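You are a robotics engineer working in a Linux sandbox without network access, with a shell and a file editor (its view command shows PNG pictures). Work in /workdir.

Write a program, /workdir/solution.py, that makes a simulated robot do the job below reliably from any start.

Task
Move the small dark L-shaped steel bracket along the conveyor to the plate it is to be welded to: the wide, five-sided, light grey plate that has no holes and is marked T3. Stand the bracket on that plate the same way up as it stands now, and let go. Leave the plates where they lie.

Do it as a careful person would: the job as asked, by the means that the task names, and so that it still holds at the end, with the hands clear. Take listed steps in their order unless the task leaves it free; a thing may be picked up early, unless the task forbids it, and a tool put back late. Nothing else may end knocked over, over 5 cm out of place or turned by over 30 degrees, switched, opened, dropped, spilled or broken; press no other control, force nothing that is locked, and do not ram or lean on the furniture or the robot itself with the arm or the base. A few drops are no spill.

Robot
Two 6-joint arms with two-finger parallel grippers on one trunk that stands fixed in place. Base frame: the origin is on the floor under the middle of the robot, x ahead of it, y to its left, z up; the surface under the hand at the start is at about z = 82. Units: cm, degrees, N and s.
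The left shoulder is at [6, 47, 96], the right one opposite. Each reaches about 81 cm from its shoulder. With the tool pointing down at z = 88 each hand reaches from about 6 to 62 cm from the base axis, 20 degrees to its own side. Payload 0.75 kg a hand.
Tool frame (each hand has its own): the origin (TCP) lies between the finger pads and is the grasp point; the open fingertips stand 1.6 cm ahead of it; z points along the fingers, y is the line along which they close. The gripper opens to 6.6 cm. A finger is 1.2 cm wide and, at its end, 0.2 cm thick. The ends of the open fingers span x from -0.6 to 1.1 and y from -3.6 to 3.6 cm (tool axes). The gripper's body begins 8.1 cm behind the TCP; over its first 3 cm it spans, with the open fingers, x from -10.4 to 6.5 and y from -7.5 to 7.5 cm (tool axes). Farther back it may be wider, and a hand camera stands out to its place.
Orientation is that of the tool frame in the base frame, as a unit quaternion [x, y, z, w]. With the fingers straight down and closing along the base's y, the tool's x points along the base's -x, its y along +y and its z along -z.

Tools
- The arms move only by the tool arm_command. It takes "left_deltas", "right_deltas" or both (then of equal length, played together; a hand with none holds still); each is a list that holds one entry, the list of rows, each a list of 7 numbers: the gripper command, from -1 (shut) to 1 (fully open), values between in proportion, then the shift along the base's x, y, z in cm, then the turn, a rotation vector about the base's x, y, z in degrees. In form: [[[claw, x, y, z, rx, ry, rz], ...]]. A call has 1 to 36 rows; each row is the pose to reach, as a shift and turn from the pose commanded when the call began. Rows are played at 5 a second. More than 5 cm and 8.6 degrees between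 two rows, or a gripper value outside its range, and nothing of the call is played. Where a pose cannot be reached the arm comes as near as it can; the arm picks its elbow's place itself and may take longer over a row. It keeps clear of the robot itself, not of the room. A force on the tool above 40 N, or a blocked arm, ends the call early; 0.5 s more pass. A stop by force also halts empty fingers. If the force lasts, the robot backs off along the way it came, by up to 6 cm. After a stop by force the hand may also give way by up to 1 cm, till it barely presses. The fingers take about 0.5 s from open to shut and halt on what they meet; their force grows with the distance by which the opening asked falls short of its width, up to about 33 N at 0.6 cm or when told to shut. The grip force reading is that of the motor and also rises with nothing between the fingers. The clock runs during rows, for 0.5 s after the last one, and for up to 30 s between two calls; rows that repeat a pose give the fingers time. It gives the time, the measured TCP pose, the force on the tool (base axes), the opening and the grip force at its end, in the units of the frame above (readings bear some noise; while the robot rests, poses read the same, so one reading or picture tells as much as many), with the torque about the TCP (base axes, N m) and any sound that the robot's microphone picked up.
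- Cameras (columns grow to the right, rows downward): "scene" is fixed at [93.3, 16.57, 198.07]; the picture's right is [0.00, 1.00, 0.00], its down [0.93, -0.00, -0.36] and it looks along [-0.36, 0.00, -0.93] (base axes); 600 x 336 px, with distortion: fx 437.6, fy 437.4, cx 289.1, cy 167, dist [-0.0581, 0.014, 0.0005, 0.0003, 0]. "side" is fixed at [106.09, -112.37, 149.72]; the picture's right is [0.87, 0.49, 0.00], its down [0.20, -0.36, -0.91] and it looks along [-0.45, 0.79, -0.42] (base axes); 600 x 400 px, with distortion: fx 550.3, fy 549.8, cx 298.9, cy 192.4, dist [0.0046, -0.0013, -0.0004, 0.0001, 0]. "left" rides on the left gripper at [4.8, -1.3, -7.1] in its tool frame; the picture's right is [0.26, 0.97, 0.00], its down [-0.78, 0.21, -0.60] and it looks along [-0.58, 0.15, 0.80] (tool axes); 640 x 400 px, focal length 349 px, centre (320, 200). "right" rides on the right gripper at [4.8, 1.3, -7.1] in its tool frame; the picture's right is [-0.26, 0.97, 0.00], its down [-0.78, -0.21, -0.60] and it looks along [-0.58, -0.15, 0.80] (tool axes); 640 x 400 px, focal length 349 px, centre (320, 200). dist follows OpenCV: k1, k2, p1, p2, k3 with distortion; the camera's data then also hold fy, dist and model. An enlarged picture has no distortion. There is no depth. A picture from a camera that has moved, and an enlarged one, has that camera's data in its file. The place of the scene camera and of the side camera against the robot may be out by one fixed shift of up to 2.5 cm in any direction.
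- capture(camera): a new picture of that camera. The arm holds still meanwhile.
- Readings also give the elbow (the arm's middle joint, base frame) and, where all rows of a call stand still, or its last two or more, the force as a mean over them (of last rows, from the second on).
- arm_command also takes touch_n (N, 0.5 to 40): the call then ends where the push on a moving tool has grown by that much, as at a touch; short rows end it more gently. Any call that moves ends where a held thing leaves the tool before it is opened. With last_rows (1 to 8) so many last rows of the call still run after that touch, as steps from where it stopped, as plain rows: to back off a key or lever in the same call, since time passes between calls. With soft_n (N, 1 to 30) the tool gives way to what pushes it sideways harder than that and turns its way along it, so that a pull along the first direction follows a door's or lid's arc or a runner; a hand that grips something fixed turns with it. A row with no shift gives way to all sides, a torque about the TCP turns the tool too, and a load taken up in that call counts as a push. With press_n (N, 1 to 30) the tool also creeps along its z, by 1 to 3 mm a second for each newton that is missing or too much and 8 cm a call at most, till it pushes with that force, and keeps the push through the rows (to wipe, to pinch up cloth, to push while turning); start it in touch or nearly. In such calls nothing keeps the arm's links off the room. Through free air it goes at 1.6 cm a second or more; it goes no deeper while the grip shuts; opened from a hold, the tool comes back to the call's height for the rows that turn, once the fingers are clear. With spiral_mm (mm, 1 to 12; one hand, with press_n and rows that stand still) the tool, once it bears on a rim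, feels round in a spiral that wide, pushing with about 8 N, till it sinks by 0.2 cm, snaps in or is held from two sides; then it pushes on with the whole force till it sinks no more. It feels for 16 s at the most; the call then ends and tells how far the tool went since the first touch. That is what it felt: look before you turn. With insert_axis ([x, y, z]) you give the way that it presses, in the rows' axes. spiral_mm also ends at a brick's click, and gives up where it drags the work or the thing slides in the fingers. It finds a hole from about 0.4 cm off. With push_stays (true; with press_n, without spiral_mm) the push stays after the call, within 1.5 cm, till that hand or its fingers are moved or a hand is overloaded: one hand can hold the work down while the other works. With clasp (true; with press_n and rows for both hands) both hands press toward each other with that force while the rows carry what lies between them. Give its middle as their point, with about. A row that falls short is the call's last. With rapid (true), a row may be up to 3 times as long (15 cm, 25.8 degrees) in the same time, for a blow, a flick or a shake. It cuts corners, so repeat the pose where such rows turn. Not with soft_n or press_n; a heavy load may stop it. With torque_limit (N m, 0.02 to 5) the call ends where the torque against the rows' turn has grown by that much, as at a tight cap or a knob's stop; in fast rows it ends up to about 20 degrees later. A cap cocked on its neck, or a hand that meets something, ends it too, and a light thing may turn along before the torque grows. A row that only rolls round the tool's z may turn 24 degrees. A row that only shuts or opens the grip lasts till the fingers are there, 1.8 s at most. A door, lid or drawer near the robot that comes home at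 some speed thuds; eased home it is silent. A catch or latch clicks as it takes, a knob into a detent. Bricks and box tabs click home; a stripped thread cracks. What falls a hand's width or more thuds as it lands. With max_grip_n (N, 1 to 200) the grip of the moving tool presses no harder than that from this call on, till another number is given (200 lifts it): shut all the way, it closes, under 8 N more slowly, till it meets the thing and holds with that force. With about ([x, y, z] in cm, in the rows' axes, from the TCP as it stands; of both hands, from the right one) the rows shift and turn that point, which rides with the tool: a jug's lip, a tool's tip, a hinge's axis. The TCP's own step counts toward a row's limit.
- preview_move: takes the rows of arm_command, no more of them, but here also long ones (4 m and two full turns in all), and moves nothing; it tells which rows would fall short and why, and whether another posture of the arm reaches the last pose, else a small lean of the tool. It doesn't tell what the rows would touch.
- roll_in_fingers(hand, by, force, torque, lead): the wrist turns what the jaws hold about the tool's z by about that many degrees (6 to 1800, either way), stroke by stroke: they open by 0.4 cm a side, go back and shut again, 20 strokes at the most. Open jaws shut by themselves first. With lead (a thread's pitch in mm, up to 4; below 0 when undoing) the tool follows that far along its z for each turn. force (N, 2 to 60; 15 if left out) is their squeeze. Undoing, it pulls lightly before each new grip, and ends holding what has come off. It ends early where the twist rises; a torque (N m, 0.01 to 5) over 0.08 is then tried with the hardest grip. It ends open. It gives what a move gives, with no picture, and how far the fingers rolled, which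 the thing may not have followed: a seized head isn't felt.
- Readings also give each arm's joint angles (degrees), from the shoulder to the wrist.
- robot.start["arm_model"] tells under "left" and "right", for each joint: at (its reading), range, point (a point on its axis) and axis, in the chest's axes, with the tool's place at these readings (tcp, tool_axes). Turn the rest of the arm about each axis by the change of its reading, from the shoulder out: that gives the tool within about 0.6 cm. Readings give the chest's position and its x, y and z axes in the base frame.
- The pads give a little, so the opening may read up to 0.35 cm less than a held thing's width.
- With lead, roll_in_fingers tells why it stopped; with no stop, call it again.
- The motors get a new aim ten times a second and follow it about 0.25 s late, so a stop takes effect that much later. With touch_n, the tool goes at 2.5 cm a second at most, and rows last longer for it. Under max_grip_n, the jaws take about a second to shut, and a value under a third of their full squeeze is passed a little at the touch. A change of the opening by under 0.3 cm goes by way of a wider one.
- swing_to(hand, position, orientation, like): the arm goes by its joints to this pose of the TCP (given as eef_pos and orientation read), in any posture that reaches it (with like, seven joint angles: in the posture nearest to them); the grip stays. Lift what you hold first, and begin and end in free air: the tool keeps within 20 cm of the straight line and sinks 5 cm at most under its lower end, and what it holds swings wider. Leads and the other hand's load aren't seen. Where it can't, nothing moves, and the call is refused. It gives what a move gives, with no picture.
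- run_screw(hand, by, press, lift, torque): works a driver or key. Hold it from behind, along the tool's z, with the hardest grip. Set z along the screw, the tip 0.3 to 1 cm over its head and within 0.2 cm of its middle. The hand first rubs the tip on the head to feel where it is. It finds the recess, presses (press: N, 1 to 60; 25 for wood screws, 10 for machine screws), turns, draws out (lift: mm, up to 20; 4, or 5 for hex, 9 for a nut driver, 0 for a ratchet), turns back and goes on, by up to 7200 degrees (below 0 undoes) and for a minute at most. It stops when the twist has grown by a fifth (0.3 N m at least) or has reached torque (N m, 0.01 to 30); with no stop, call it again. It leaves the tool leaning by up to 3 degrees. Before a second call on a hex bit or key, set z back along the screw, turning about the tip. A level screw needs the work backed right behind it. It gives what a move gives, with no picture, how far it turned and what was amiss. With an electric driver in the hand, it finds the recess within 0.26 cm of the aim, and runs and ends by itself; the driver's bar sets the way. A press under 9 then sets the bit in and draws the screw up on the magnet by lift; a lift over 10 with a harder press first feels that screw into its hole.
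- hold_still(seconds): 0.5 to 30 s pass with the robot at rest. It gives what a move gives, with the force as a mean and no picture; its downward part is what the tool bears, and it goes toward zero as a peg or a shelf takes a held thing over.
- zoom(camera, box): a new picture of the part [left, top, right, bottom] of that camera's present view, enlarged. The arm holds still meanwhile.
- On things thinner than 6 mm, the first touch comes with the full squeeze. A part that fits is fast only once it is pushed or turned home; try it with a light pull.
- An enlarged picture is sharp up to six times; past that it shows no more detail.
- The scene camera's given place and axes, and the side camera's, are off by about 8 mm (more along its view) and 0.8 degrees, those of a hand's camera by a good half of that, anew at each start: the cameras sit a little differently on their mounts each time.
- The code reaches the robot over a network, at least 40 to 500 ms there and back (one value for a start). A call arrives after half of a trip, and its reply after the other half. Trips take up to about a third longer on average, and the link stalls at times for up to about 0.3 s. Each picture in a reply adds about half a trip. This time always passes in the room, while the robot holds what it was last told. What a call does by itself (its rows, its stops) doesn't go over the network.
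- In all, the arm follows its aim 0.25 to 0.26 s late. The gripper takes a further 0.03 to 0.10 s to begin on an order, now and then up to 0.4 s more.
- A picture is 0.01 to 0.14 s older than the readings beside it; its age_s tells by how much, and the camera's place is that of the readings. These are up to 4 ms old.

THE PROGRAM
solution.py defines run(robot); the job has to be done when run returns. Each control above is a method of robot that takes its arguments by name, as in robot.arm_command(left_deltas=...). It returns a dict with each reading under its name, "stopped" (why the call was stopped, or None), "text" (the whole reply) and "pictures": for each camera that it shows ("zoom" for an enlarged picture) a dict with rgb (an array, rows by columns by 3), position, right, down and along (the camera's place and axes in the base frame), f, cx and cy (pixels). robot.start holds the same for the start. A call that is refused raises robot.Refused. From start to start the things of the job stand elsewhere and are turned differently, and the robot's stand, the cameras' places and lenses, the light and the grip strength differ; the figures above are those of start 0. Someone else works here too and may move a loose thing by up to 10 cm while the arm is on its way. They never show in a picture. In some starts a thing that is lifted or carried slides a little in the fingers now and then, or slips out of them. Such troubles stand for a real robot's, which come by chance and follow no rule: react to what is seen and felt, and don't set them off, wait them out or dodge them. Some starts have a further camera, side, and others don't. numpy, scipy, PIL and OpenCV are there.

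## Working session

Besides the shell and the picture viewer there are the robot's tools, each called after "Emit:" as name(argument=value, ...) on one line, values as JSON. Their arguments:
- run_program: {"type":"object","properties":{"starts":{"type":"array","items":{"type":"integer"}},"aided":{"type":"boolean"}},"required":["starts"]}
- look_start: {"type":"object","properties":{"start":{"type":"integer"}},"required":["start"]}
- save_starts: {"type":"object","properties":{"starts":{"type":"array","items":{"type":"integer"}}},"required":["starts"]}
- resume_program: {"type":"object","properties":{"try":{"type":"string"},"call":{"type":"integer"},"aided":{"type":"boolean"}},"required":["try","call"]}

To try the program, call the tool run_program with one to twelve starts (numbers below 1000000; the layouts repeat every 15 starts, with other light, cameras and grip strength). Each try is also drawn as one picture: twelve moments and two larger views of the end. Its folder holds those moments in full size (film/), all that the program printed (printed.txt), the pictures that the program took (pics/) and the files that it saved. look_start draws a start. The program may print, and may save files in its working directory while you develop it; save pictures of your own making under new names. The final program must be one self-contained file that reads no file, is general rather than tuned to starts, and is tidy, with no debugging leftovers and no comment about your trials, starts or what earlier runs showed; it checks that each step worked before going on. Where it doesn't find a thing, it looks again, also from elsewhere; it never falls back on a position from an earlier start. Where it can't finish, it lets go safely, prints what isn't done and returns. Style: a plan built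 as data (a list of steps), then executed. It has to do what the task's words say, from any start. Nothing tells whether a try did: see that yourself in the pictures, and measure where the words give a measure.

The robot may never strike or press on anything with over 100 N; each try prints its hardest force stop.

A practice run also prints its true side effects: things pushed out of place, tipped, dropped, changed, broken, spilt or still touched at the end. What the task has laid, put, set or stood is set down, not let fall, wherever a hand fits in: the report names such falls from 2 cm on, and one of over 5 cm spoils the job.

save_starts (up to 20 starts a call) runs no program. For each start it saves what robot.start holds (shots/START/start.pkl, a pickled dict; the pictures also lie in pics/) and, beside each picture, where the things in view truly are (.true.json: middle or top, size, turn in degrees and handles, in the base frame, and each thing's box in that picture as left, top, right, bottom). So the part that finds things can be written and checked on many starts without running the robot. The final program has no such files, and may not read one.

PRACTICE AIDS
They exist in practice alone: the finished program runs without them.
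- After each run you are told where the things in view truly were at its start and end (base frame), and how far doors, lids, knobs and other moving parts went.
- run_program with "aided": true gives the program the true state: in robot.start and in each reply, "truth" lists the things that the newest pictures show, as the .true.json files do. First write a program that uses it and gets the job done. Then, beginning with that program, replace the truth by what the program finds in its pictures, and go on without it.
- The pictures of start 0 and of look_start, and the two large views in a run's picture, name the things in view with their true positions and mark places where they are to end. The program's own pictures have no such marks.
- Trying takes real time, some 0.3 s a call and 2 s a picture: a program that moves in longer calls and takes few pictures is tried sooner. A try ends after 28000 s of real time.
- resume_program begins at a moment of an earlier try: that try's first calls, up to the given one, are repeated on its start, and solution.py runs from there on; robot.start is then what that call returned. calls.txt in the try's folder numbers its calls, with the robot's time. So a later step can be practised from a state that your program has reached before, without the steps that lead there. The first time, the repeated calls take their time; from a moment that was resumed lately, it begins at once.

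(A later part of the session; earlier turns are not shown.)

Emit:
run_program(starts=[35,41,45,46,47,48,49,50,51,52,53,55], aided=true)

```text
start 35: the program ran to its end; ended at 131 s after 88 calls; force stops 0; side effects: none; picture: runs/011_start35/film.png
truly, at the start (base frame, cm): angle cleat middle [37.5, 15.5, 85.0], turned -80.0 degrees; corner tab plate middle [59.7, -25.5, 82.3], turned -49.0 degrees
truly, at the end (base frame, cm): angle cleat middle [56.1, -24.2, 85.6], turned -40.0 degrees; corner tab plate middle [59.7, -25.5, 82.3], turned -49.0 degrees; narrow bright flat bar middle [57.4, -71.4, 82.3], turned 126.0 degrees
Done: the bracket stands on the plate and the hands are clear.

start 41: the program ran to its end; ended at 154 s after 92 calls; force stops 0; side effects: none; picture: runs/011_start41/film.png
truly, at the start (base frame, cm): angle cleat middle [51.6, 22.0, 85.0], turned -35.0 degrees; corner tab plate middle [59.7, -20.5, 82.3], turned -49.0 degrees; wire brush middle [74.5, 77.2, 84.0], turned 180.0 degrees
truly, at the end (base frame, cm): angle cleat middle [57.1, -19.1, 85.6], turned -33.0 degrees; corner tab plate middle [59.7, -20.5, 82.3], turned -49.0 degrees; narrow bright flat bar middle [57.4, -66.4, 82.3], turned 126.0 degrees
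Done: the bracket stands on the plate and the hands are clear.

start 45: the program ran to its end; ended at 125 s after 91 calls; force stops 0; side effects: none; picture: runs/011_start45/film.png
truly, at the start (base frame, cm): angle cleat middle [56.0, 7.6, 85.0], turned 38.0 degrees; corner tab plate middle [59.7, -25.5, 82.3], turned -49.0 degrees; wire brush middle [74.5, 50.5, 84.0], turned 180.0 degrees
truly, at the end (base frame, cm): angle cleat middle [57.4, -25.4, 85.6], turned -54.0 degrees; corner tab plate middle [59.7, -25.5, 82.3], turned -49.0 degrees; narrow bright flat bar middle [57.4, -71.4, 82.3], turned 126.0 degrees
Done: the bracket stands on the plate and the hands are clear.

start 46: the program ran to its end; ended at 142 s after 89 calls; force stops 0; side effects: none; picture: runs/011_start46/film.png
truly, at the start (base frame, cm): angle cleat middle [39.3, 20.7, 85.0], turned 70.0 degrees; corner tab plate middle [59.7, -25.5, 82.3], turned -49.0 degrees
truly, at the end (base frame, cm): angle cleat middle [57.8, -25.3, 85.6], turned -48.0 degrees; corner tab plate middle [59.7, -25.5, 82.3], turned -49.0 degrees; narrow bright flat bar middle [57.4, -71.4, 82.3], turned 126.0 degrees
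Done: the bracket stands on the plate and the hands are clear.

start 47: the program ran to its end; ended at 47 s after 44 calls; force stops 0; side effects: none; picture: runs/011_start47/film.png
truly, at the start (base frame, cm): angle cleat middle [55.2, 4.4, 85.0], turned 8.0 degrees; corner tab plate middle [64.7, -25.5, 82.3], turned -49.0 degrees
truly, at the end (base frame, cm): angle cleat middle [61.9, -0.3, 85.0], turned 6.0 degrees; corner tab plate middle [64.7, -25.5, 82.3], turned -49.0 degrees; narrow bright flat bar middle [62.4, -71.4, 82.3], turned 126.0 degrees
Setback: could not look at the bracket from the left hand: the hand sees the bracket elsewhere
Setback: the bracket or the plate is out of reach
Setback: the bracket or the plate is out of reach
Setback: the bracket or the plate is out of reach
Setback: the bracket or the plate is out of reach
Setback: the bracket or the plate is out of reach
Setback: the bracket or the plate is out of reach
Setback: the bracket or the plate is out of reach
Setback: the bracket or the plate is out of reach
Setback: the bracket or the plate is out of reach
Setback: the bracket or the plate is out of reach
Setback: the bracket or the plate is out of reach
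Not done: the bracket does not stand on the plate as asked (the bracket or the plate is out of reach).

start 48: the program ran to its end; ended at 168 s after 120 calls; force stops 0; side effects: none; picture: runs/011_start48/film.png
truly, at the start (base frame, cm): angle cleat middle [42.3, 19.4, 85.0], turned 23.0 degrees; corner tab plate middle [64.7, -25.5, 82.3], turned -49.0 degrees
truly, at the end (base frame, cm): angle cleat middle [61.7, -26.3, 85.6], turned -51.0 degrees; corner tab plate middle [64.7, -25.5, 82.3], turned -49.0 degrees; narrow bright flat bar middle [62.4, -71.4, 82.3], turned 126.0 degrees
Setback: could not carry it: the bracket has slid to the fingertips
Done: the bracket stands on the plate and the hands are clear.

start 49: the program ran to its end; ended at 233 s after 148 calls; force stops 0; side effects: none; picture: runs/011_start49/film.png
truly, at the start (base frame, cm): angle cleat middle [36.8, 21.1, 85.0], turned -56.0 degrees; corner tab plate middle [59.7, -25.5, 82.3], turned -49.0 degrees
truly, at the end (base frame, cm): angle cleat middle [58.4, -27.7, 85.6], turned -52.0 degrees; corner tab plate middle [59.7, -25.5, 82.3], turned -49.0 degrees; narrow bright flat bar middle [57.4, -71.4, 82.3], turned 126.0 degrees
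Setback: could not lift it: the bracket has slid to the fingertips
Setback: could not lift it: the bracket has slid to the fingertips
Done: the bracket stands on the plate and the hands are clear.

start 50: the program ran to its end; ended at 192 s after 134 calls; force stops 0; side effects: none; picture: runs/011_start50/film.png
truly, at the start (base frame, cm): angle cleat middle [37.5, 15.5, 85.0], turned -80.0 degrees; corner tab plate middle [59.7, -25.5, 82.3], turned -49.0 degrees
truly, at the end (base frame, cm): angle cleat middle [57.2, -25.0, 85.6], turned -51.0 degrees; corner tab plate middle [59.7, -25.5, 82.3], turned -49.0 degrees; narrow bright flat bar middle [57.4, -71.4, 82.3], turned 126.0 degrees
Setback: could not straddle its upright leg: the bracket is no longer under the hand
Setback: could not carry it: stopped in row 6 (right hand): the held thing left the tool; the commanded pose is now the measured one
Done: the bracket stands on the plate and the hands are clear.

start 51: the program ran to its end; ended at 134 s after 92 calls; force stops 0; side effects: none; picture: runs/011_start51/film.png
truly, at the start (base frame, cm): angle cleat middle [58.7, 28.4, 85.0], turned 59.0 degrees; corner tab plate middle [59.7, -20.5, 82.3], turned -49.0 degrees
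truly, at the end (base frame, cm): angle cleat middle [57.2, -19.4, 85.6], turned -35.0 degrees; corner tab plate middle [59.7, -20.5, 82.3], turned -49.0 degrees; narrow bright flat bar middle [57.4, -66.4, 82.3], turned 126.0 degrees
Done: the bracket stands on the plate and the hands are clear.

start 52: the program ran to its end; ended at 167 s after 106 calls; force stops 0; side effects: none; picture: runs/011_start52/film.png
truly, at the start (base frame, cm): angle cleat middle [39.5, 20.9, 85.0], turned -159.0 degrees; corner tab plate middle [59.7, -30.5, 82.3], turned -49.0 degrees
truly, at the end (base frame, cm): angle cleat middle [58.6, -28.8, 85.6], turned -50.0 degrees; corner tab plate middle [59.7, -30.5, 82.3], turned -49.0 degrees; narrow bright flat bar middle [57.4, -76.4, 82.3], turned 126.0 degrees
Setback: could not straddle its upright leg: the bracket is no longer under the hand
Done: the bracket stands on the plate and the hands are clear.

start 53: the program ran to its end; ended at 129 s after 92 calls; force stops 0; side effects: none; picture: runs/011_start53/film.png
truly, at the start (base frame, cm): angle cleat middle [45.2, 33.6, 85.0], turned 38.0 degrees; corner tab plate middle [59.7, -25.5, 82.3], turned -49.0 degrees
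truly, at the end (base frame, cm): angle cleat middle [57.0, -26.1, 85.6], turned -46.0 degrees; corner tab plate middle [59.7, -25.5, 82.3], turned -49.0 degrees; narrow bright flat bar middle [57.4, -71.4, 82.3], turned 126.0 degrees
Done: the bracket stands on the plate and the hands are clear.

start 55: the program ran to its end; ended at 135 s after 95 calls; force stops 0; side effects: none; picture: runs/011_start55/film.png
truly, at the start (base frame, cm): angle cleat middle [54.6, 11.7, 85.0], turned -17.0 degrees; corner tab plate middle [59.7, -25.5, 82.3], turned -49.0 degrees; wire brush middle [74.5, 62.1, 84.0], turned 180.0 degrees
truly, at the end (base frame, cm): angle cleat middle [57.0, -26.2, 85.6], turned -53.0 degrees; corner tab plate middle [59.7, -25.5, 82.3], turned -49.0 degrees; narrow bright flat bar middle [57.4, -71.4, 82.3], turned 126.0 degrees
Setback: could not look at the bracket from the left hand: the hand sees the bracket elsewhere
Done: the bracket stands on the plate and the hands are clear.
```

```bash
cd /workdir && cat my/core.py
```

```text
"""Stand the L-shaped bracket on the five-sided plate.

The bracket is found by matching its edges, first in a fixed camera and then in
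the camera of the hand that takes it. It is pinched by its upright leg, carried
low and lowered until the surface bears it. Where no arm reaches both the
bracket and the plate, one arm first stands it on a free spot between the two.

Units are cm, degrees and N. Poses are 4 x 4 matrices in the base frame.
"""
from collections import namedtuple
from itertools import product

import cv2
import numpy as np
from scipy.spatial.transform import Rotation

# The work. In the bracket's frame the origin lies under the middle of its foot,
# x runs from the upright leg to the toe and y along the bend.
BELT_Z = 82.0
AREA_X, AREA_Y = (25.0, 100.0), (-80.0, 80.0)
CELL = 0.4
STEEL = 0.6
FOOT, LENGTH, HEIGHT = 6.0, 8.0, 6.0
PINCH = np.array([(STEEL - FOOT) / 2, 0.0, 3.4])
PLATE_MIN_WIDTH = 15.0

# The robot.
WRIST_TO_TCP = 20.0
EASY_REACH, FULL_REACH = 50.0, 55.0
MAX_ROLL = 125.0
BODY_CORNERS = np.array(list(product((-10.4, 6.5), (-7.5, 7.5), (-8.1,))))
POINTING_DOWN = np.diag([-1.0, 1.0, -1.0])
OPEN, HALF_OPEN, SHUT = 1.0, 0.0, -1.0

# The way of working.
TRAVEL_Z = 104.0
CLEARANCE = 2.8
STRIDE = 7.0
SURE_MATCH, FAIR_MATCH, NEAR_MATCH = 0.85, 0.74, 0.62
MAX_DISAGREEMENT = 3.5
MAX_PLANS = 12


class Setback(Exception):
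    """A step did not work; a fresh look and a new plan may help."""


class Stuck(Exception):
    """The job cannot be finished."""


# ---------------------------------------------------------------- geometry

def pose(position=(0, 0, 0), axes=np.eye(3)):
    position, axes = np.asarray(position, float), np.asarray(axes, float)
    result = np.zeros(np.broadcast_shapes(position.shape[:-1], axes.shape[:-2]) + (4, 4))
    result[..., :3, :3], result[..., :3, 3], result[..., 3, 3] = axes, position, 1
    return result


def turn(axis, degrees):
    return spin(np.eye(3)["xyz".index(axis)] * degrees)


def spin(vector):
    return Rotation.from_rotvec(vector, degrees=True).as_matrix()


def spin_vector(axes):
    return Rotation.from_matrix(axes).as_rotvec(degrees=True)


def standing(x, y, z, yaw):
    return pose((x, y, z), turn("z", yaw))


def shifted(frame, shift):
    return pose(shift) @ frame


def raised(frame, height):
    return shifted(frame, (0, 0, height))


def placed(frame, points):
    return points @ np.swapaxes(frame[..., :3, :3], -1, -2) + frame[..., None, :3, 3]


def heading(vector):
    return np.degrees(np.arctan2(vector[..., 1], vector[..., 0]))


def wrapped(degrees):
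    return (degrees + 180) % 360 - 180


def difference(frame, origin):
    """Shift and turn, about the base's axes, that lead from origin to frame."""
    return np.r_[frame[:3, 3] - origin[:3, 3], spin_vector(frame[:3, :3] @ origin[:3, :3].T)]


def displaced(frame, change):
    return pose(frame[:3, 3] + change[:3], spin(change[3:]) @ frame[:3, :3])


def level_grid(width, step):
    ticks = np.arange(-width / 2, width / 2 - 1e-6, step) + step / 2
    return np.array(list(product(ticks, ticks, (0.0,))))


# ---------------------------------------------------------------- pictures

class View:
    """A picture with its camera. `free` is 0 where the fingers block it."""

    def __init__(self, picture, blockers=()):
        self.rgb = np.asarray(picture["rgb"], np.float32)
        self.size = np.array(self.rgb.shape[1::-1])
        self.eye = np.array(picture["position"], float)
        axes = np.array([picture["right"], picture["down"], picture["along"]], float)
        self.from_base = pose(-axes @ self.eye, axes)
        self.focal = float(picture["f"]), float(picture.get("fy", picture["f"]))
        self.centre = float(picture["cx"]), float(picture["cy"])
        self.radial = [float(k) for k in picture.get("dist", (0, 0))[:2]]
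        self.free = np.ones(self.rgb.shape[:2], np.float32)
        for solid in blockers:
            cv2.fillConvexPoly(self.free, cv2.convexHull(self.project(solid).astype(np.int32)), 0)
        self.fields = {}

    def project(self, points, frames=np.eye(4)):
        """Pixels of points that are given in one frame, or in each of many."""
        chain = (self.from_base @ frames).astype(np.float32)
        local = chain[..., :3, :3] @ np.asarray(points, np.float32).T + chain[..., :3, 3:]
        depth = np.maximum(local[..., 2, :], 0.3)
        x, y = local[..., 0, :] / depth, local[..., 1, :] / depth
        square = np.minimum(x * x + y * y, 2)
        bend = 1 + square * (self.radial[0] + square * self.radial[1])
        return np.stack([x * bend * self.focal[0] + self.centre[0],
                         y * bend * self.focal[1] + self.centre[1]], -1)

    def scale(self, point):
        """Pixels to a centimetre at that point."""
        return self.focal[0] / max(self.from_base[2] @ np.r_[point, 1], 1)

    def shows(self, point):
        return sample(self.free, self.project([point])[None])[0, 0] > 0.5

    def edge_field(self, grain, blur):
        """For each pixel: the gradient's doubled angle as a vector, which is as
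        long for a faint edge as for a strong one, and whether the pixel is free."""
        if (grain, 0) not in self.fields:
            image = cv2.GaussianBlur(np.log(self.rgb + 15), (0, 0), grain)
            gx, gy = cv2.Scharr(image, -1, 1, 0), cv2.Scharr(image, -1, 0, 1)
            parts = (gx * gx - gy * gy, 2 * gx * gy, gx * gx + gy * gy)
            field = cv2.GaussianBlur(np.dstack([part.sum(2) for part in parts]), (0, 0), grain)
            field /= field[..., 2:] + 3 * np.median(field[..., 2][self.free > 0]) + 1e-6
            field[..., 2] = 1
            self.fields[grain, 0] = field * self.free[..., None]
        if (grain, blur) not in self.fields:
            self.fields[grain, blur] = cv2.GaussianBlur(self.fields[grain, 0], (0, 0), blur)
        return self.fields[grain, blur]


def sample(image, pixels):
    return cv2.remap(image, np.ascontiguousarray(pixels - 0.5, np.float32), None, cv2.INTER_LINEAR)


class Shape:
    """The edges of a thing as short pieces, and the boxes that may hide them."""

    def __init__(self, edges, boxes=(), pivot=np.zeros(3), piece=0.7):
        self.pivot = pivot
        points, steps = [], []
        for start, end in np.array(edges, float):
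            count = max(1, round(np.linalg.norm(end - start) / piece))
            points += [start + (end - start) * (k + 0.5) / count for k in range(count)]
            steps += [(end - start) / count] * count
        self.points, self.steps, self.boxes = np.array(points), np.array(steps), np.array(boxes)
        self.corners = np.unique(np.reshape(edges, (-1, 3)), axis=0)

    def seen_from(self, eye):
        rays = eye - self.points + 1e-9
        seen = np.ones(len(rays), bool)
        for low, high in self.boxes:
            a, b = (low + 0.02 - self.points) / rays, (high - 0.02 - self.points) / rays
            seen &= np.minimum(a, b).max(1).clip(0) >= np.maximum(a, b).min(1)
        return self.points[seen], self.steps[seen]

    def match(self, view, frames, slack=0.0, share=0.9):
        """How well each of some neighbouring poses fits the picture, up to 1.
        Edges may lie off by `slack`; `share` of them is expected to be in view."""
        middle = frames.mean(0)
        eye = np.linalg.solve(middle, np.r_[view.eye, 1])[:3]
        points, steps = self.seen_from(eye)
        along = view.project(points + 0.1 * steps, middle) - view.project(points, middle)
        rays = (eye - points) / np.linalg.norm(eye - points, axis=1, keepdims=True)
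        weights = np.linalg.norm(np.cross(steps, rays), axis=1)
        weights /= weights.sum()
        doubled = 2 * np.arctan2(along[:, 1], along[:, 0])
        scale = view.scale(placed(middle, points).mean(0))
        field = view.edge_field(0.7 * min(3, max(1, round(scale / 18))), min(20, round(slack * scale)))
        found = sample(field, view.project(points, frames))
        agreement = -found[..., 0] @ (weights * np.cos(doubled)) - found[..., 1] @ (weights * np.sin(doubled))
        return agreement / np.maximum(found[..., 2] @ weights, share)

    def sweep(self, view, guesses, shifts, slack, share=0.9):
        """Each guess at the best of the shifts, as (match, pose), the best first."""
        results = []
        for guess in guesses:
            frames = pose(guess[:3, 3] + shifts, guess[:3, :3])
            scores = self.match(view, frames, slack, share)
            results.append((scores.max(), frames[scores.argmax()].copy()))
        return sorted(results, key=lambda result: -result[0])

    def refine(self, view, guess, freedom, share=0.9):
        """The best (match, pose) near the guess. `freedom` tells how far the pose
        is likely to be off: three shifts and three turns in the shape's own axes."""
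        random = np.random.default_rng(0)
        freedom = np.array(freedom, float)
        mean, spread = np.zeros(6), np.diag(np.minimum(freedom, (0.4, 0.4, 0.5, 3, 3, 4)) ** 2)
        for slack in np.r_[np.linspace(0.2, 0, 14), np.zeros(4)]:
            trials = random.multivariate_normal(mean, spread, 400)
            frames = guess @ pose(self.pivot + trials[:, :3], spin(trials[:, 3:])) @ pose(-self.pivot)
            scores = self.match(view, frames, slack, share)
            order = np.argsort(0.005 * ((trials / freedom) ** 2).sum(1) - scores)[:30]
            moves = trials[order] - mean
            mean, spread = mean + moves.mean(0), 0.3 * spread + 0.7 * moves.T @ moves / len(moves)
        return scores[order[0]], frames[order[0]]

    def fit(self, view, guesses, shifts, freedom, share=0.9):
        best = self.sweep(view, guesses, shifts, 0.14, share)[:3]
        return max((self.refine(view, guess, freedom, share) for _, guess in best), key=lambda result: result[0])


def bracket_shape(bevel=0.025):
    heel, toe, end = bevel - FOOT / 2, FOOT / 2 - bevel, LENGTH / 2 - bevel
    shin, sole, instep, top = STEEL - FOOT / 2 - bevel, bevel, STEEL - bevel, HEIGHT - bevel
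    profile = [(heel, sole), (toe, sole), (toe, instep), (shin, instep), (shin, top), (heel, top)]
    edges = []
    for (x, z), (next_x, next_z) in zip(profile, profile[1:] + profile[:1]):
        edges += [((x, y, z), (next_x, y, next_z)) for y in (-end, end)] + [((x, -end, z), (x, end, z))]
    return Shape(edges, [((heel, -end, sole), (toe, end, instep)), ((heel, -end, sole), (shin, end, top))], PINCH)


BRACKET = bracket_shape()
LEVEL = (3, 3, 0.5, 1.5, 1.5, 20)
ABOUT_LEVEL = (3, 3, 0.8, 4, 4, 15)
JUST_PINCHED = (0.5, 0.2, 0.2, 1.5, 3, 3)
STILL_PINCHED = (0.05, 0.12, 0.15, 1.5, 2, 1)
SLID = (0.06, 0.5, 0.5, 5, 2, 1)


def bracket_candidates(view, count):
    """Places where the picture looks most like the standing bracket. A place counts
    for less if it also fits some way to both sides, as along a rail or a slot."""
    blocks = [(x, y, BELT_Z) for x in np.arange(AREA_X[0] + 8, 80, 12) for y in np.arange(-60, 61, 12)]
    guesses = [standing(*block, yaw) for block in blocks for yaw in range(0, 360, 12)
               if any(view.shows(block + corner) for corner in level_grid(16, 8))]
    ring = np.array([turn("z", bearing)[:, 0] * LENGTH for bearing in range(0, 360, 3)])
    found = []
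    for score, frame in BRACKET.sweep(view, guesses, level_grid(12, 0.5), 0.25):
        if len(found) < 4 * count and all(np.linalg.norm(frame[:3, 3] - place) > 7 for _, place in found):
            beside = BRACKET.match(view, shifted(frame, ring), 0.25).reshape(2, -1).mean(0).max()
            found.append((score - 0.7 * beside, frame[:3, 3]))
    return [place for _, place in sorted(found, key=lambda item: -item[0])[:count]]


def bracket_from_afar(view, place, freedom):
    guesses = [standing(*place, yaw) for yaw in range(0, 360, 8)]
    return BRACKET.fit(view, guesses, level_grid(10, 0.25), freedom)


def bracket_from_hand(view, expected):
    """From straight above the two ends of the foot look alike, so both ways are tried."""
    guesses = [shifted(expected, block) @ pose(axes=turn("z", way + yaw))
               for block in level_grid(12, 4) for way in (0, 180) for yaw in (-12, -6, 0, 6, 12)]
    return BRACKET.fit(view, guesses, level_grid(4, 0.25), ABOUT_LEVEL, 0.75)


def bracket_from_near(view, expected):
    guesses = [expected @ pose(axes=turn("z", yaw)) for yaw in (-4, 0, 4)]
    return BRACKET.fit(view, guesses, level_grid(4, 0.2), (2, 2, 0.5, 2, 2, 5), 0.4)


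def bracket_in_fingers(view, expected):
    """A pinched bracket can only slide and turn in the plane of its upright leg."""
    guesses = [expected @ pose(PINCH, turn("x", angle)) @ pose(-PINCH) for angle in range(-30, 31, 5)]
    slides = np.array(list(product((0,), np.arange(-2.4, 2.5, 0.2), np.arange(-4.8, 0.9, 0.2))))
    return BRACKET.fit(view, guesses, slides @ expected[:3, :3].T, SLID, 0.3)


def lettering_on_foot(view, bracket):
    """Whether the pale lettering that one leg bears is on the leg that lies flat;
    None where the upright leg hides that part of the foot."""
    eye = np.linalg.solve(bracket, np.r_[view.eye, 1])
    shin = STEEL - FOOT / 2
    if shin + (shin - eye[0]) * (HEIGHT - STEEL) / (eye[2] - HEIGHT) > -1.2:
        return None
    spots = np.array(list(product(np.linspace(-1, 1.8, 24), np.linspace(-2, 2, 32), (STEEL,))))
    grey = sample(view.rgb.mean(2), view.project(spots, bracket).reshape(24, 32, 2))
    strokes = cv2.morphologyEx(grey, cv2.MORPH_TOPHAT, np.ones((7, 7), np.uint8))
    return bool((strokes > 0.25 * np.median(grey)).mean() > 0.06)


# ---------------------------------------------------------------- the belt from above

class BeltMap:
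    """A picture laid flat on the belt: rows run along x and columns along y."""

    def __init__(self, view):
        x, y = np.meshgrid(np.arange(*AREA_X, CELL), np.arange(*AREA_Y, CELL), indexing="ij")
        points = np.column_stack([x.ravel(), y.ravel(), np.full(x.size, BELT_Z + STEEL)])
        pixels = view.project(points).reshape(*x.shape, 2)
        rgb = cv2.GaussianBlur(sample(view.rgb, pixels), (0, 0), 0.7) + 1
        self.seen = sample(view.free, pixels) > 0.99
        rgb /= np.median(rgb[self.seen], axis=0)
        self.brightness = rgb.mean(2)
        self.coloured = np.ptp(rgb, axis=2) > 0.45 * self.brightness

    @staticmethod
    def places(cells):
        return np.reshape(cells, (-1, 2))[:, ::-1] * CELL + (AREA_X[0], AREA_Y[0])

    @staticmethod
    def cells(places):
        return np.round((places[:, :2] - (AREA_X[0], AREA_Y[0])) / CELL).astype(np.int32)[:, ::-1].copy()

    def plate(self):
        """The wide, light, five-sided patch with the fewest holes, or None."""
        margin = cv2.distanceTransform(np.pad(self.seen, 1).astype(np.uint8), cv2.DIST_L2, 3)[1:-1, 1:-1]
        for level in (1.35, 1.5, 1.25, 1.7, 1.15, 1.9):
            light = ((self.brightness > level) & ~self.coloured & self.seen).astype(np.uint8)
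            light = cv2.morphologyEx(light, cv2.MORPH_OPEN, np.ones((3, 3), np.uint8))
< truncated lines 335-650 >
...   """A pinch that has left the bracket where it was is less likely to be chosen again."""
        if self.attempt:
            arm, style, place = self.attempt
            if np.linalg.norm(bracket[:3, 3] - place) < 3:
                arm.distrust += 20 * np.exp(-(((STYLES - STYLES[style]) / 15) ** 2).sum(1))
            else:
                for arm in self.arms.values():
                    arm.distrust *= 0
        self.bracket, self.attempt = bracket, None

    # Choosing.

    def to_plate(self, arm):
        goals = np.array([standing(*self.plate.frame[:3, 3], yaw) for yaw in range(0, 360, 10)])
        shifts = [shift for shift in level_grid(14, 2) if self.plate.depth([self.plate.frame[:3, 3] + shift]) > 7.7]
        shifts = np.array(shifts or [(0, 0, 0)])
        extra = np.repeat(3 * (shifts ** 2).sum(1), len(goals))
        return self.cheapest(arm, np.concatenate([shifted(goals, shift) for shift in shifts]), extra)

    def to_relay(self, arm):
        taker = next(other for other in self.arms.values() if other is not arm)
        spots = np.array(list(product(np.arange(34, 60, 2.0), np.arange(-12, 13, 2.0), (BELT_Z,))))
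        room = self.belt.room(self.plate, self.bracket, spots)
        spots, room = spots[room > 7], room[room > 7]
        if not len(spots):
            return Transfer(np.inf, None, None)
        yaws = [way + yaw for way in (0, 180) for yaw in range(-30, 31, 15)]
        goals = np.array([standing(*spot, yaw) for spot in spots for yaw in yaws])
        extra = pick_costs(taker, goals).min(1) + np.repeat(3 * (10 - room).clip(0) ** 2, len(yaws))
        return self.cheapest(arm, goals, extra)

    def cheapest(self, arm, goals, extra):
        turning = np.abs(wrapped(heading(goals[:, :3, 0]) - heading(self.bracket[:3, 0]))) / 30
        costs = transfer_costs(arm, self.bracket, goals) + (extra + turning)[:, None]
        if arm.holds:
            costs[:, np.arange(len(STYLES)) != self.transfer.style] = np.inf
        goal, style = np.unravel_index(costs.argmin(), costs.shape)
        return Transfer(costs[goal, style], style, goals[goal])

    def route(self):
        """The transfers that bring the bracket to the plate, as (arm, chooser of the goal)."""
        near, far = sorted(self.arms.values(), key=lambda arm: np.linalg.norm(self.plate.frame[:3, 3] - arm.shoulder))
        routes = [(self.to_plate(arm).cost, [(arm, self.to_plate)]) for arm in (near, far)]
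        routes.append((self.to_relay(far).cost + 10, [(far, self.to_relay), (near, self.to_plate)]))
        cost, legs = min(routes, key=lambda route: route[0])
        if not np.isfinite(cost):
            raise Setback("the bracket or the plate is out of reach")
        return legs

    def choose(self, arm, chooser):
        self.transfer = chooser(arm)
        if not np.isfinite(self.transfer.cost):
            raise Setback(f"the bracket is out of the {arm.name} arm's reach")

    # Taking.

    def sight(self, arm, chooser):
        """Look at the whole bracket between the open fingers."""
        self.choose(arm, chooser)
        axes = (self.bracket @ PINCHES)[:, :3, :3]
        aim = placed(arm.camera, np.array([(0, -4, 21)]))[0]
        stations = pose(self.bracket[:3, 3] + (0, 0, 2) - axes @ aim, axes)
        costs = arm.strain(raised(stations, 3)) + ((STYLES[:, 1:] / 10) ** 2).sum(1)
        costs += self.other_way_round()
        if not np.isfinite(costs.min()):
            raise Setback("the hand's camera cannot be brought to the bracket")
        arm.move(raised(stations[costs.argmin()], 3), pace=3.0)
        arm.move(stations[costs.argmin()], pace=1.0)
        self.free_support = arm.support
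        score, self.sighted = bracket_from_hand(self.look(arm.name), self.bracket)
        if score < NEAR_MATCH:
            raise Setback("the bracket is not where it was seen")
        usual, self.offset = self.offset, self.sighted[:3, 3] - self.bracket[:3, 3]
        if min(np.linalg.norm(self.offset), np.linalg.norm(self.offset - usual)) > MAX_DISAGREEMENT:
            raise Setback("the hand sees the bracket elsewhere")
        if self.sighted[:3, 0] @ self.bracket[:3, 0] < 0:
            self.bracket = self.bracket @ pose(axes=turn("z", 180))
            self.choose(arm, chooser)
        goal = shifted(self.transfer.goal, self.offset)
        costs = transfer_costs(arm, self.sighted, goal[None])[0] + self.other_way_round()
        if np.isfinite(costs.min()):
            self.transfer = self.transfer._replace(style=costs.argmin())

    def other_way_round(self):
        """Bars the styles for which the hand would have to roll by half a turn."""
        return np.where(STYLES[:, 0] == STYLES[self.transfer.style, 0], 0, np.inf)

    def resight(self, arm):
        score, sighted = bracket_from_near(self.look(arm.name), self.sighted)
        if score < NEAR_MATCH or np.linalg.norm(sighted[:3, 3] - self.sighted[:3, 3]) > MAX_DISAGREEMENT:
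            raise Setback("the bracket is no longer under the hand")
        self.sighted = sighted

    def straddle(self, arm):
        """Bring the open fingers to either side of the upright leg, on a slope that keeps it in view."""
        self.attempt = arm, self.transfer.style, self.bracket[:3, 3]
        grasp = PINCHES[self.transfer.style]
        slope = grasp[:3, 2] / grasp[2, 2] + (0, 0.8 * np.sign(grasp[1, 0]), 0)
        for height in (6.5, 4.0, 1.8):
            arm.move(self.sighted @ shifted(grasp, height * slope), pace=1.2)
            self.resight(arm)
        arm.move(self.sighted @ grasp, pace=0.8)
        for _ in range(2):
            if np.linalg.norm(difference(arm.pose, self.sighted @ grasp)[:3]) > 0.45:
                arm.move(self.sighted @ grasp, arm.lag, pace=0.8)
            if arm.support > self.free_support + 5:
                break
        self.resight(arm)
        if np.linalg.norm(difference(arm.pose, self.sighted @ grasp)[:3]) > 1.6:
            raise Setback("the fingers did not come to the middle of the upright leg")

    def take(self, arm):
        tool = np.linalg.inv(self.sighted) @ arm.pose
        self.in_hand = np.linalg.inv(pose((PINCH[0], *tool[1:3, 3]), HOLDS[self.transfer.style][:3, :3]))
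        self.slant = arm.facing(self.sighted).T @ np.degrees(np.cross((0, 0, 1), self.sighted[:3, 2]))
        arm.grip(SHUT)
        if not arm.holds or arm.read("gripper_width") > 3 * STEEL:
            raise Setback("the fingers did not shut on the upright leg")
        self.hold_match, bracket = BRACKET.refine(self.look(arm.name), arm.pose @ self.in_hand, JUST_PINCHED, 0.3)
        if self.hold_match > NEAR_MATCH:
            self.in_hand = np.linalg.inv(arm.pose) @ bracket

    # Carrying.

    def check_hold(self, arm):
        """Make sure that the bracket is still well held, and see how it hangs now."""
        if not arm.holds:
            raise Setback("the bracket slipped out of the fingers")
        view, expected = self.look(arm.name), arm.pose @ self.in_hand
        score, bracket = BRACKET.refine(view, expected, STILL_PINCHED, 0.3)
        if score < SURE_MATCH:
            slid = bracket_in_fingers(view, expected)
            if slid[0] > score + 0.12:
                score, bracket = slid
        before, self.hold_match = self.hold_match, score
        if score < min(before - 0.15, FAIR_MATCH):
            raise Setback("the bracket has shifted in the fingers")
        if score > NEAR_MATCH:
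            self.in_hand = np.linalg.inv(arm.pose) @ bracket
        if score > FAIR_MATCH and np.linalg.inv(self.in_hand)[2, 3] > HEIGHT - 0.8:
            raise Setback("the bracket has slid to the fingertips")

    def goal_z(self):
        """The height of the goal, with the error with which the working hand sees heights."""
        return self.transfer.goal[2, 3] + self.sighted[2, 3] - self.surface_z(self.bracket[:3, 3])

    def gap(self, tool):
        """From the lowest corner of the held bracket down to the height of its goal."""
        return placed(tool @ self.in_hand, BRACKET.corners)[:, 2].min() - self.goal_z()

    def hovering(self, arm, bracket):
        """The tool pose that holds the bracket level at carrying height over this pose."""
        level = standing(*bracket[:2, 3], self.goal_z(), heading(bracket[:3, 0]))
        return displaced(level, np.r_[0, 0, CLEARANCE, arm.facing(level) @ self.slant]) @ np.linalg.inv(self.in_hand)

    def keep_aloft(self, arm):
        for _ in range(5):
            self.check_hold(arm)
            if self.gap(arm.pose) > CLEARANCE - 1:
                return
            arm.move(self.hovering(arm, arm.pose @ self.in_hand), arm.lag, pace=1.0)
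            self.lift_lag = min(self.lift_lag, arm.lag, key=lambda lag: lag[2])
        raise Setback("the bracket does not come clear of the belt")

    def lift(self, arm):
        """Straight up; a hand that leans then swings upright under its wrist."""
        above = raised(arm.pose, CLEARANCE)
        arm.move(above, pace=1.0)
        arm.move(above, arm.lag, pace=1.0)
        self.lift_lag = arm.lag
        if STYLES[self.transfer.style, 2]:
            level = self.hovering(arm, above @ self.in_hand)
            arm.move(shifted(level, (arm.wrist(above) - arm.wrist(level)) * (1, 1, 0)), arm.lag, pace=1.0)
        self.keep_aloft(arm)

    def expected_lag(self, arm, target):
        """Friction makes the loaded arm hang far lower while its upper arm rises than while it sinks."""
        rising = arm.upper_arm_slope(target) > arm.upper_arm_slope(arm.pose)
        if rising == (arm.lag[2] < 0.55 * self.lift_lag[2]):
            return arm.lag
        return self.lift_lag * (1.0 if rising else 0.2)

    def carry(self, arm):
        goal = shifted(self.transfer.goal, self.offset)
        way = difference(self.hovering(arm, goal), arm.pose)
        strides = int(np.ceil(max(np.linalg.norm(way[:3]) / STRIDE, np.linalg.norm(way[3:]) / 45)))
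        for left in range(strides, 0, -1):
            target = self.hovering(arm, arm.path(self.hovering(arm, goal), [1 / left])[0] @ self.in_hand)
            arm.move(target, self.expected_lag(arm, target), pace=1.6)
            self.keep_aloft(arm)
        if np.linalg.norm(difference(self.hovering(arm, goal), arm.pose)[:2]) > 3:
            raise Setback("the hand did not get to where the bracket is to stand")

    def follow_plate(self, arm, chooser):
        """Choose the goal anew if the plate has been moved meanwhile."""
        for _ in range(3):
            before = self.plate.frame
            self.plate.follow(self.look("scene"))
            if self.plate.frame is before:
                return
            self.choose(arm, chooser)
            self.carry(arm)

    # Setting down.

    def set_down(self, arm):
        """Lower in small steps until the hand sinks no more and the surface pushes back."""
        free_way = max(self.gap(arm.pose) - 1, 0) if self.hold_match > FAIR_MATCH else 0
        arm.move(raised(arm.pose, -free_way), self.lift_lag * 0.1, pace=0.7)
        for _ in range(16):
            if not arm.holds:
                raise Setback("the bracket slipped out of the fingers")
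            height = arm.pose[2, 3]
            arm.nudge(-0.5)
            push = arm.support - self.free_support
            if (push > 2.5 and height - arm.pose[2, 3] < 0.25) or push > 12 or arm.lag[2] > 2.5:
                arm.nudge(0.4)
                return
        raise Setback("the bracket met no surface")

    def let_go(self, arm):
        arm.grip(HALF_OPEN)
        if arm.read("gripper_width") < 3 * STEEL:
            raise Setback("the fingers did not open")
        self.bracket = self.transfer.goal
        self.withdraw(arm)

    def withdraw(self, arm):
        """Draw the open fingers up along the upright leg until they are over it."""
        arm.claw = OPEN
        for _ in range(3):
            short = BELT_Z + HEIGHT + 7 - arm.pose[2, 3]
            if short < 3:
                return
            way = (np.array([0, 0, 1]) - arm.pose[:3, 2]) / 2
            way -= arm.pose[:3, 1] * (way @ arm.pose[:3, 1])
            arm.move(shifted(arm.pose, way * (short + 1) / way[2]), arm.lag, pace=1.4)
        raise Setback("the hand did not rise")

    def make_safe(self):
        """After a setback: set down what is held, open and rise."""
        for arm in self.arms.values():
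            actions = [self.set_down] if arm.holds else []
            if arm.claw != OPEN:
                actions.append(lambda arm: arm.grip(OPEN))
            for action in actions + [self.withdraw]:
                try:
                    action(arm)
                except (Setback, self.robot.Refused) as trouble:
                    print(f"While letting go: {trouble}")

    def check_result(self):
        foot = placed(self.bracket, BRACKET.corners)
        if self.plate.depth(foot) < 0.5:
            raise Setback("the bracket does not stand wholly on the plate")
        ways_up = [way for way in self.ways_up if way is not None]
        if ways_up[:1] != ways_up[-1:]:
            raise Stuck("it has tipped onto its other leg")


# ---------------------------------------------------------------- the plan

def survey_steps(job):
    return [Step("move the hands clear", job.clear_hands),
            Step("find the plate", job.find_plate),
            Step("find the bracket", job.find_bracket),
            Step("move the hands clear", job.clear_hands)]


def transfer_steps(job, arm, chooser):
    return [Step(f"look at the bracket from the {arm.name} hand", job.sight, (arm, chooser)),
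            Step("straddle its upright leg", job.straddle, (arm,)),
            Step("grip it", job.take, (arm,)),
            Step("lift it", job.lift, (arm,)),
            Step("carry it", job.carry, (arm,)),
            Step("see that the plate has not moved", job.follow_plate, (arm, chooser)),
            Step("set the bracket down", job.set_down, (arm,)),
            Step("let go", job.let_go, (arm,))]


def build_plan(job):
    plan = []
    for arm, chooser in job.route():
        plan += transfer_steps(job, arm, chooser) + survey_steps(job)
    return plan + [Step("check that the bracket stands on the plate", job.check_result)]


def execute(plan):
    for step in plan:
        try:
            step.action(*step.arguments)
        except Setback as trouble:
            raise Setback(f"could not {step.what}: {trouble}") from trouble


def run(robot):
    job = Job(robot)
    reason = None
    for _ in range(MAX_PLANS):
        try:
            execute(survey_steps(job))
            execute(build_plan(job))
            print("Done: the bracket stands on the plate and the hands are clear.")
            return
        except (Setback, robot.Refused) as trouble:
            reason = trouble
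            print(f"Setback: {trouble}")
            job.make_safe()
        except Stuck as trouble:
            reason = trouble
            break
    print(f"Not done: the bracket does not stand on the plate as asked ({reason}).")
```

```bash
cd /workdir && cat my/harness.py && cat my/cov.py && cat my/stats.py && ls my runs | head -150
```

```text
# ---- dev harness
import pickle as _pk, traceback as _tb
_out=[];_log=[];_st={'step':'','truth':None}
_print=print
def print(*a):
    _print(*a);_out.append('!! '+' '.join(map(str,a)))
def _p(*a): _out.append(' '.join(map(str,a)))
def _f(T): return 'None' if T is None else '%s y%.0f t%.0f'%(np.round(placed(T,np.array([[0,0,3.]]))[0],1),heading(T[:3,0]),np.degrees(np.arccos(min(1,T[2,2]))))
class _R:
    def __init__(s,r): s.r=r;s.start=r.start;s.Refused=r.Refused
    def __getattr__(s,n):
        def f(**k):
            r=getattr(s.r,n)(**k)
            if r.get('pictures'):
                t=[t for t in r.get('truth',[]) if t['name']=='angle cleat']
                _st['truth']=(t[0]['centre'],t[0]['yaw'],t[0]['tilt']) if t else None
            _log.append((_st['step'],n,k,r));return r
        return f
_play=Arm.play
def play(s,c):
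    try:_play(s,c)
    finally:_p('    %s t=%.0f n=%d %s lag=%s Fz=%.1f w=%.2f r=%.1f F=%.0f'%(s.name[0],s.reading['clock'],len(c),np.round(s.pose[:3,3],1),np.round(s.lag[:3],1),s.support,s.read('gripper_width'),s.reach(s.pose),np.linalg.norm(s.read('contact_force'))),s.reading['stopped'] or '')
Arm.play=play
def _wrapfit(n):
    g=globals()[n]
    def f(*a):
        r=g(*a);_p('   ',n,'%.2f'%r[0],_f(r[1]),'true',_st['truth']);return r
    globals()[n]=f
for _n in('bracket_from_afar','bracket_from_hand','bracket_from_near','bracket_in_fingers'):_wrapfit(_n)
_rf=Shape.refine
def refine(s,v,g,f,sh=0.9):
    r=_rf(s,v,g,f,sh)
    if f is STILL_PINCHED and r[0]<SURE_MATCH:_p('    LOCAL %.2f'%r[0])
    if f is JUST_PINCHED:_p('    TAKEN %.2f'%r[0])
    return r
Shape.refine=refine
_ch=Job.check_hold
def check_hold(s,arm):
    try:_ch(s,arm)
    finally:_p('    HOLD %.2f'%s.hold_match,'tcp',np.round(np.linalg.inv(s.in_hand)[:3,3],1),_f(arm.pose@s.in_hand),'gap %.1f'%s.gap(arm.pose),'true',_st['truth'])
Job.check_hold=check_hold
_lg=Job.let_go
def let_go(s,arm):
    if 'truth' in s.robot.start: s.look(arm.name);_p('    RELEASE true',_st['truth'],'goal',_f(s.transfer.goal))
    _lg(s,arm)
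Job.let_go=let_go
_cs=Job.choose
def choose(s,*a):
    _cs(s,*a);_p('    CHOICE %.1f'%s.transfer.cost,STYLES[s.transfer.style],_f(s.transfer.goal))
Job.choose=choose
_sd=Job.straddle
def straddle(s,arm):
    _p('    STYLE',STYLES[s.transfer.style]);_sd(s,arm)
Job.straddle=straddle
_ex=execute
def execute(plan):
    for st in plan:
        _st['step']=st.what;_p(st.what);_ex([st])
_run=run
def run(robot):
    try:_run(_R(robot))
    finally:
        open('out.txt','w').write('\n'.join(' '.join(l.split()).replace('[ ','[').replace(' ]',']') for l in _out)+'\n');_pk.dump((robot.start,_log),open('calls.pkl','wb'))
import sys,pickle,json,glob,time,numpy as np
sys.path.insert(0,'my')
from core import *
class R: pass
rng=np.random.default_rng(1)
for s in range(15):
    r=R();r.start=pickle.load(open(f'shots/{s}/start.pkl','rb'))
    t=json.load(open(glob.glob(f'shots/{s}/pics/*scene*.true.json')[0]));t=t if isinstance(t,list) else t['things']
    b=[x for x in t if x['name']=='angle cleat'][0]
    j=Job(r);j.belt=BeltMap(View(r.start['pictures']['scene']));j.plate=j.belt.plate()
    out=[]
    for k in range(9):
        a=k*np.pi/4;d=0 if k==0 else 10
        j.bracket=standing(b['centre'][0]+d*np.cos(a),b['centre'][1]+d*np.sin(a),82,b['yaw'])
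        try:
            legs=j.route();arm,ch=legs[0];tr=ch(arm)
            out.append('%s%d %3.0f t%d l%d r%.0f'%(arm.name[0],len(legs),tr.cost,abs(STYLES[tr.style][1]),abs(STYLES[tr.style][2]),arm.reach(j.bracket@PINCHES[tr.style])))
        except Setback as e: out.append('--')
    print(s,' | '.join(out))
import sys,re,glob,numpy as np
for d in sorted(sum([glob.glob('runs/%s_start*'%a) for a in sys.argv[1:]],[])):
    L=open(d+'/out.txt').read().split('\n')
    sc=lambda k:[float(l.split()[1]) for l in L if l.startswith(k)]
    F=[float(m.group(1)) for l in L for m in [re.search(r' F=(\d+)',l)] if m]
    r=[float(m.group(1)) for l in L for m in [re.search(r' r=([\d.]+)',l)] if m]
    H=[(float(m.group(1)),eval(m.group(2))) for l in L for m in [re.search(r'gap (\S+) true (.*)',l)] if m]
    z=[t[0][2]-85 for g,t in H if t];tl=[t[2] for g,t in H if t]
    tz=[float(m.group(1).split()[-1]) for l in L for m in [re.search(r'tcp \[(.*?)\]',l)] if m]
    rel=[eval(m.group(1)) for l in L for m in [re.search(r'RELEASE true (.*) goal',l)] if m]
    afar=sc('bracket_from_afar')
    print(d[5:],'afar',len(afar),'%.2f/%.2f'%(min([a for a in afar if a>.74]+[1]),max([a for a in afar if a<=.74]+[0])),'hand',min(sc('bracket_from_hand')+[1]),'near',sorted(sc('bracket_from_near'))[:3],'hold',min(sc('HOLD')+[1]),'slid',len(sc('bracket_in')),'tcpz',max(tz+[0]),'F',max(F),'r',max(r),'h %.1f..%.1f tilt %d'%(min(z),max(z),max(tl)) if z else '','rel',[(t[0][2],t[2]) for t in rel if t],[l[7:-1] for l in L if l.startswith('STYLE')])
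my:
a.png
aided1.py
core.py
core_v1.py
core_v2.py
cov.py
ds.pkl
f1.py
f2.py
harness.py
let.py
m.py
mkds.py
mont.py
per.py
rank.py
rank2.py
sc0.png
sc1.png
sc2.png
show.py
stats.py
t1.py
t2.py
t3.py
t4.py
t5.py
tilt.py
v1.py
v2.py
vis.py
zooms.pkl

runs:
002_start0
003_start0
003_start7
004_start1
004_start2
004_start3
005_start10
005_start11
005_start12
005_start13
005_start14
005_start16
005_start22
005_start4
005_start5
005_start6
005_start8
005_start9
006_start10
006_start12
006_start3
006_start7
007_start0
007_start1
007_start10
007_start11
007_start13
007_start14
007_start2
007_start4
007_start5
007_start6
007_start8
007_start9
008_start11
008_start15
008_start16
008_start17
008_start18
008_start19
008_start2
008_start20
008_start21
008_start22
008_start25
008_start9
009_start21
009_start23
009_start24
009_start26
009_start27
009_start28
009_start29
009_start30
009_start31
009_start32
009_start33
009_start4
010_start28
010_start34
010_start35
010_start36
010_start37
010_start38
010_start39
010_start40
010_start41
010_start42
010_start43
010_start44
011_start35
011_start41
011_start45
011_start46
011_start47
011_start48
011_start49
011_start50
011_start51
011_start52
011_start53
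011_start55
```

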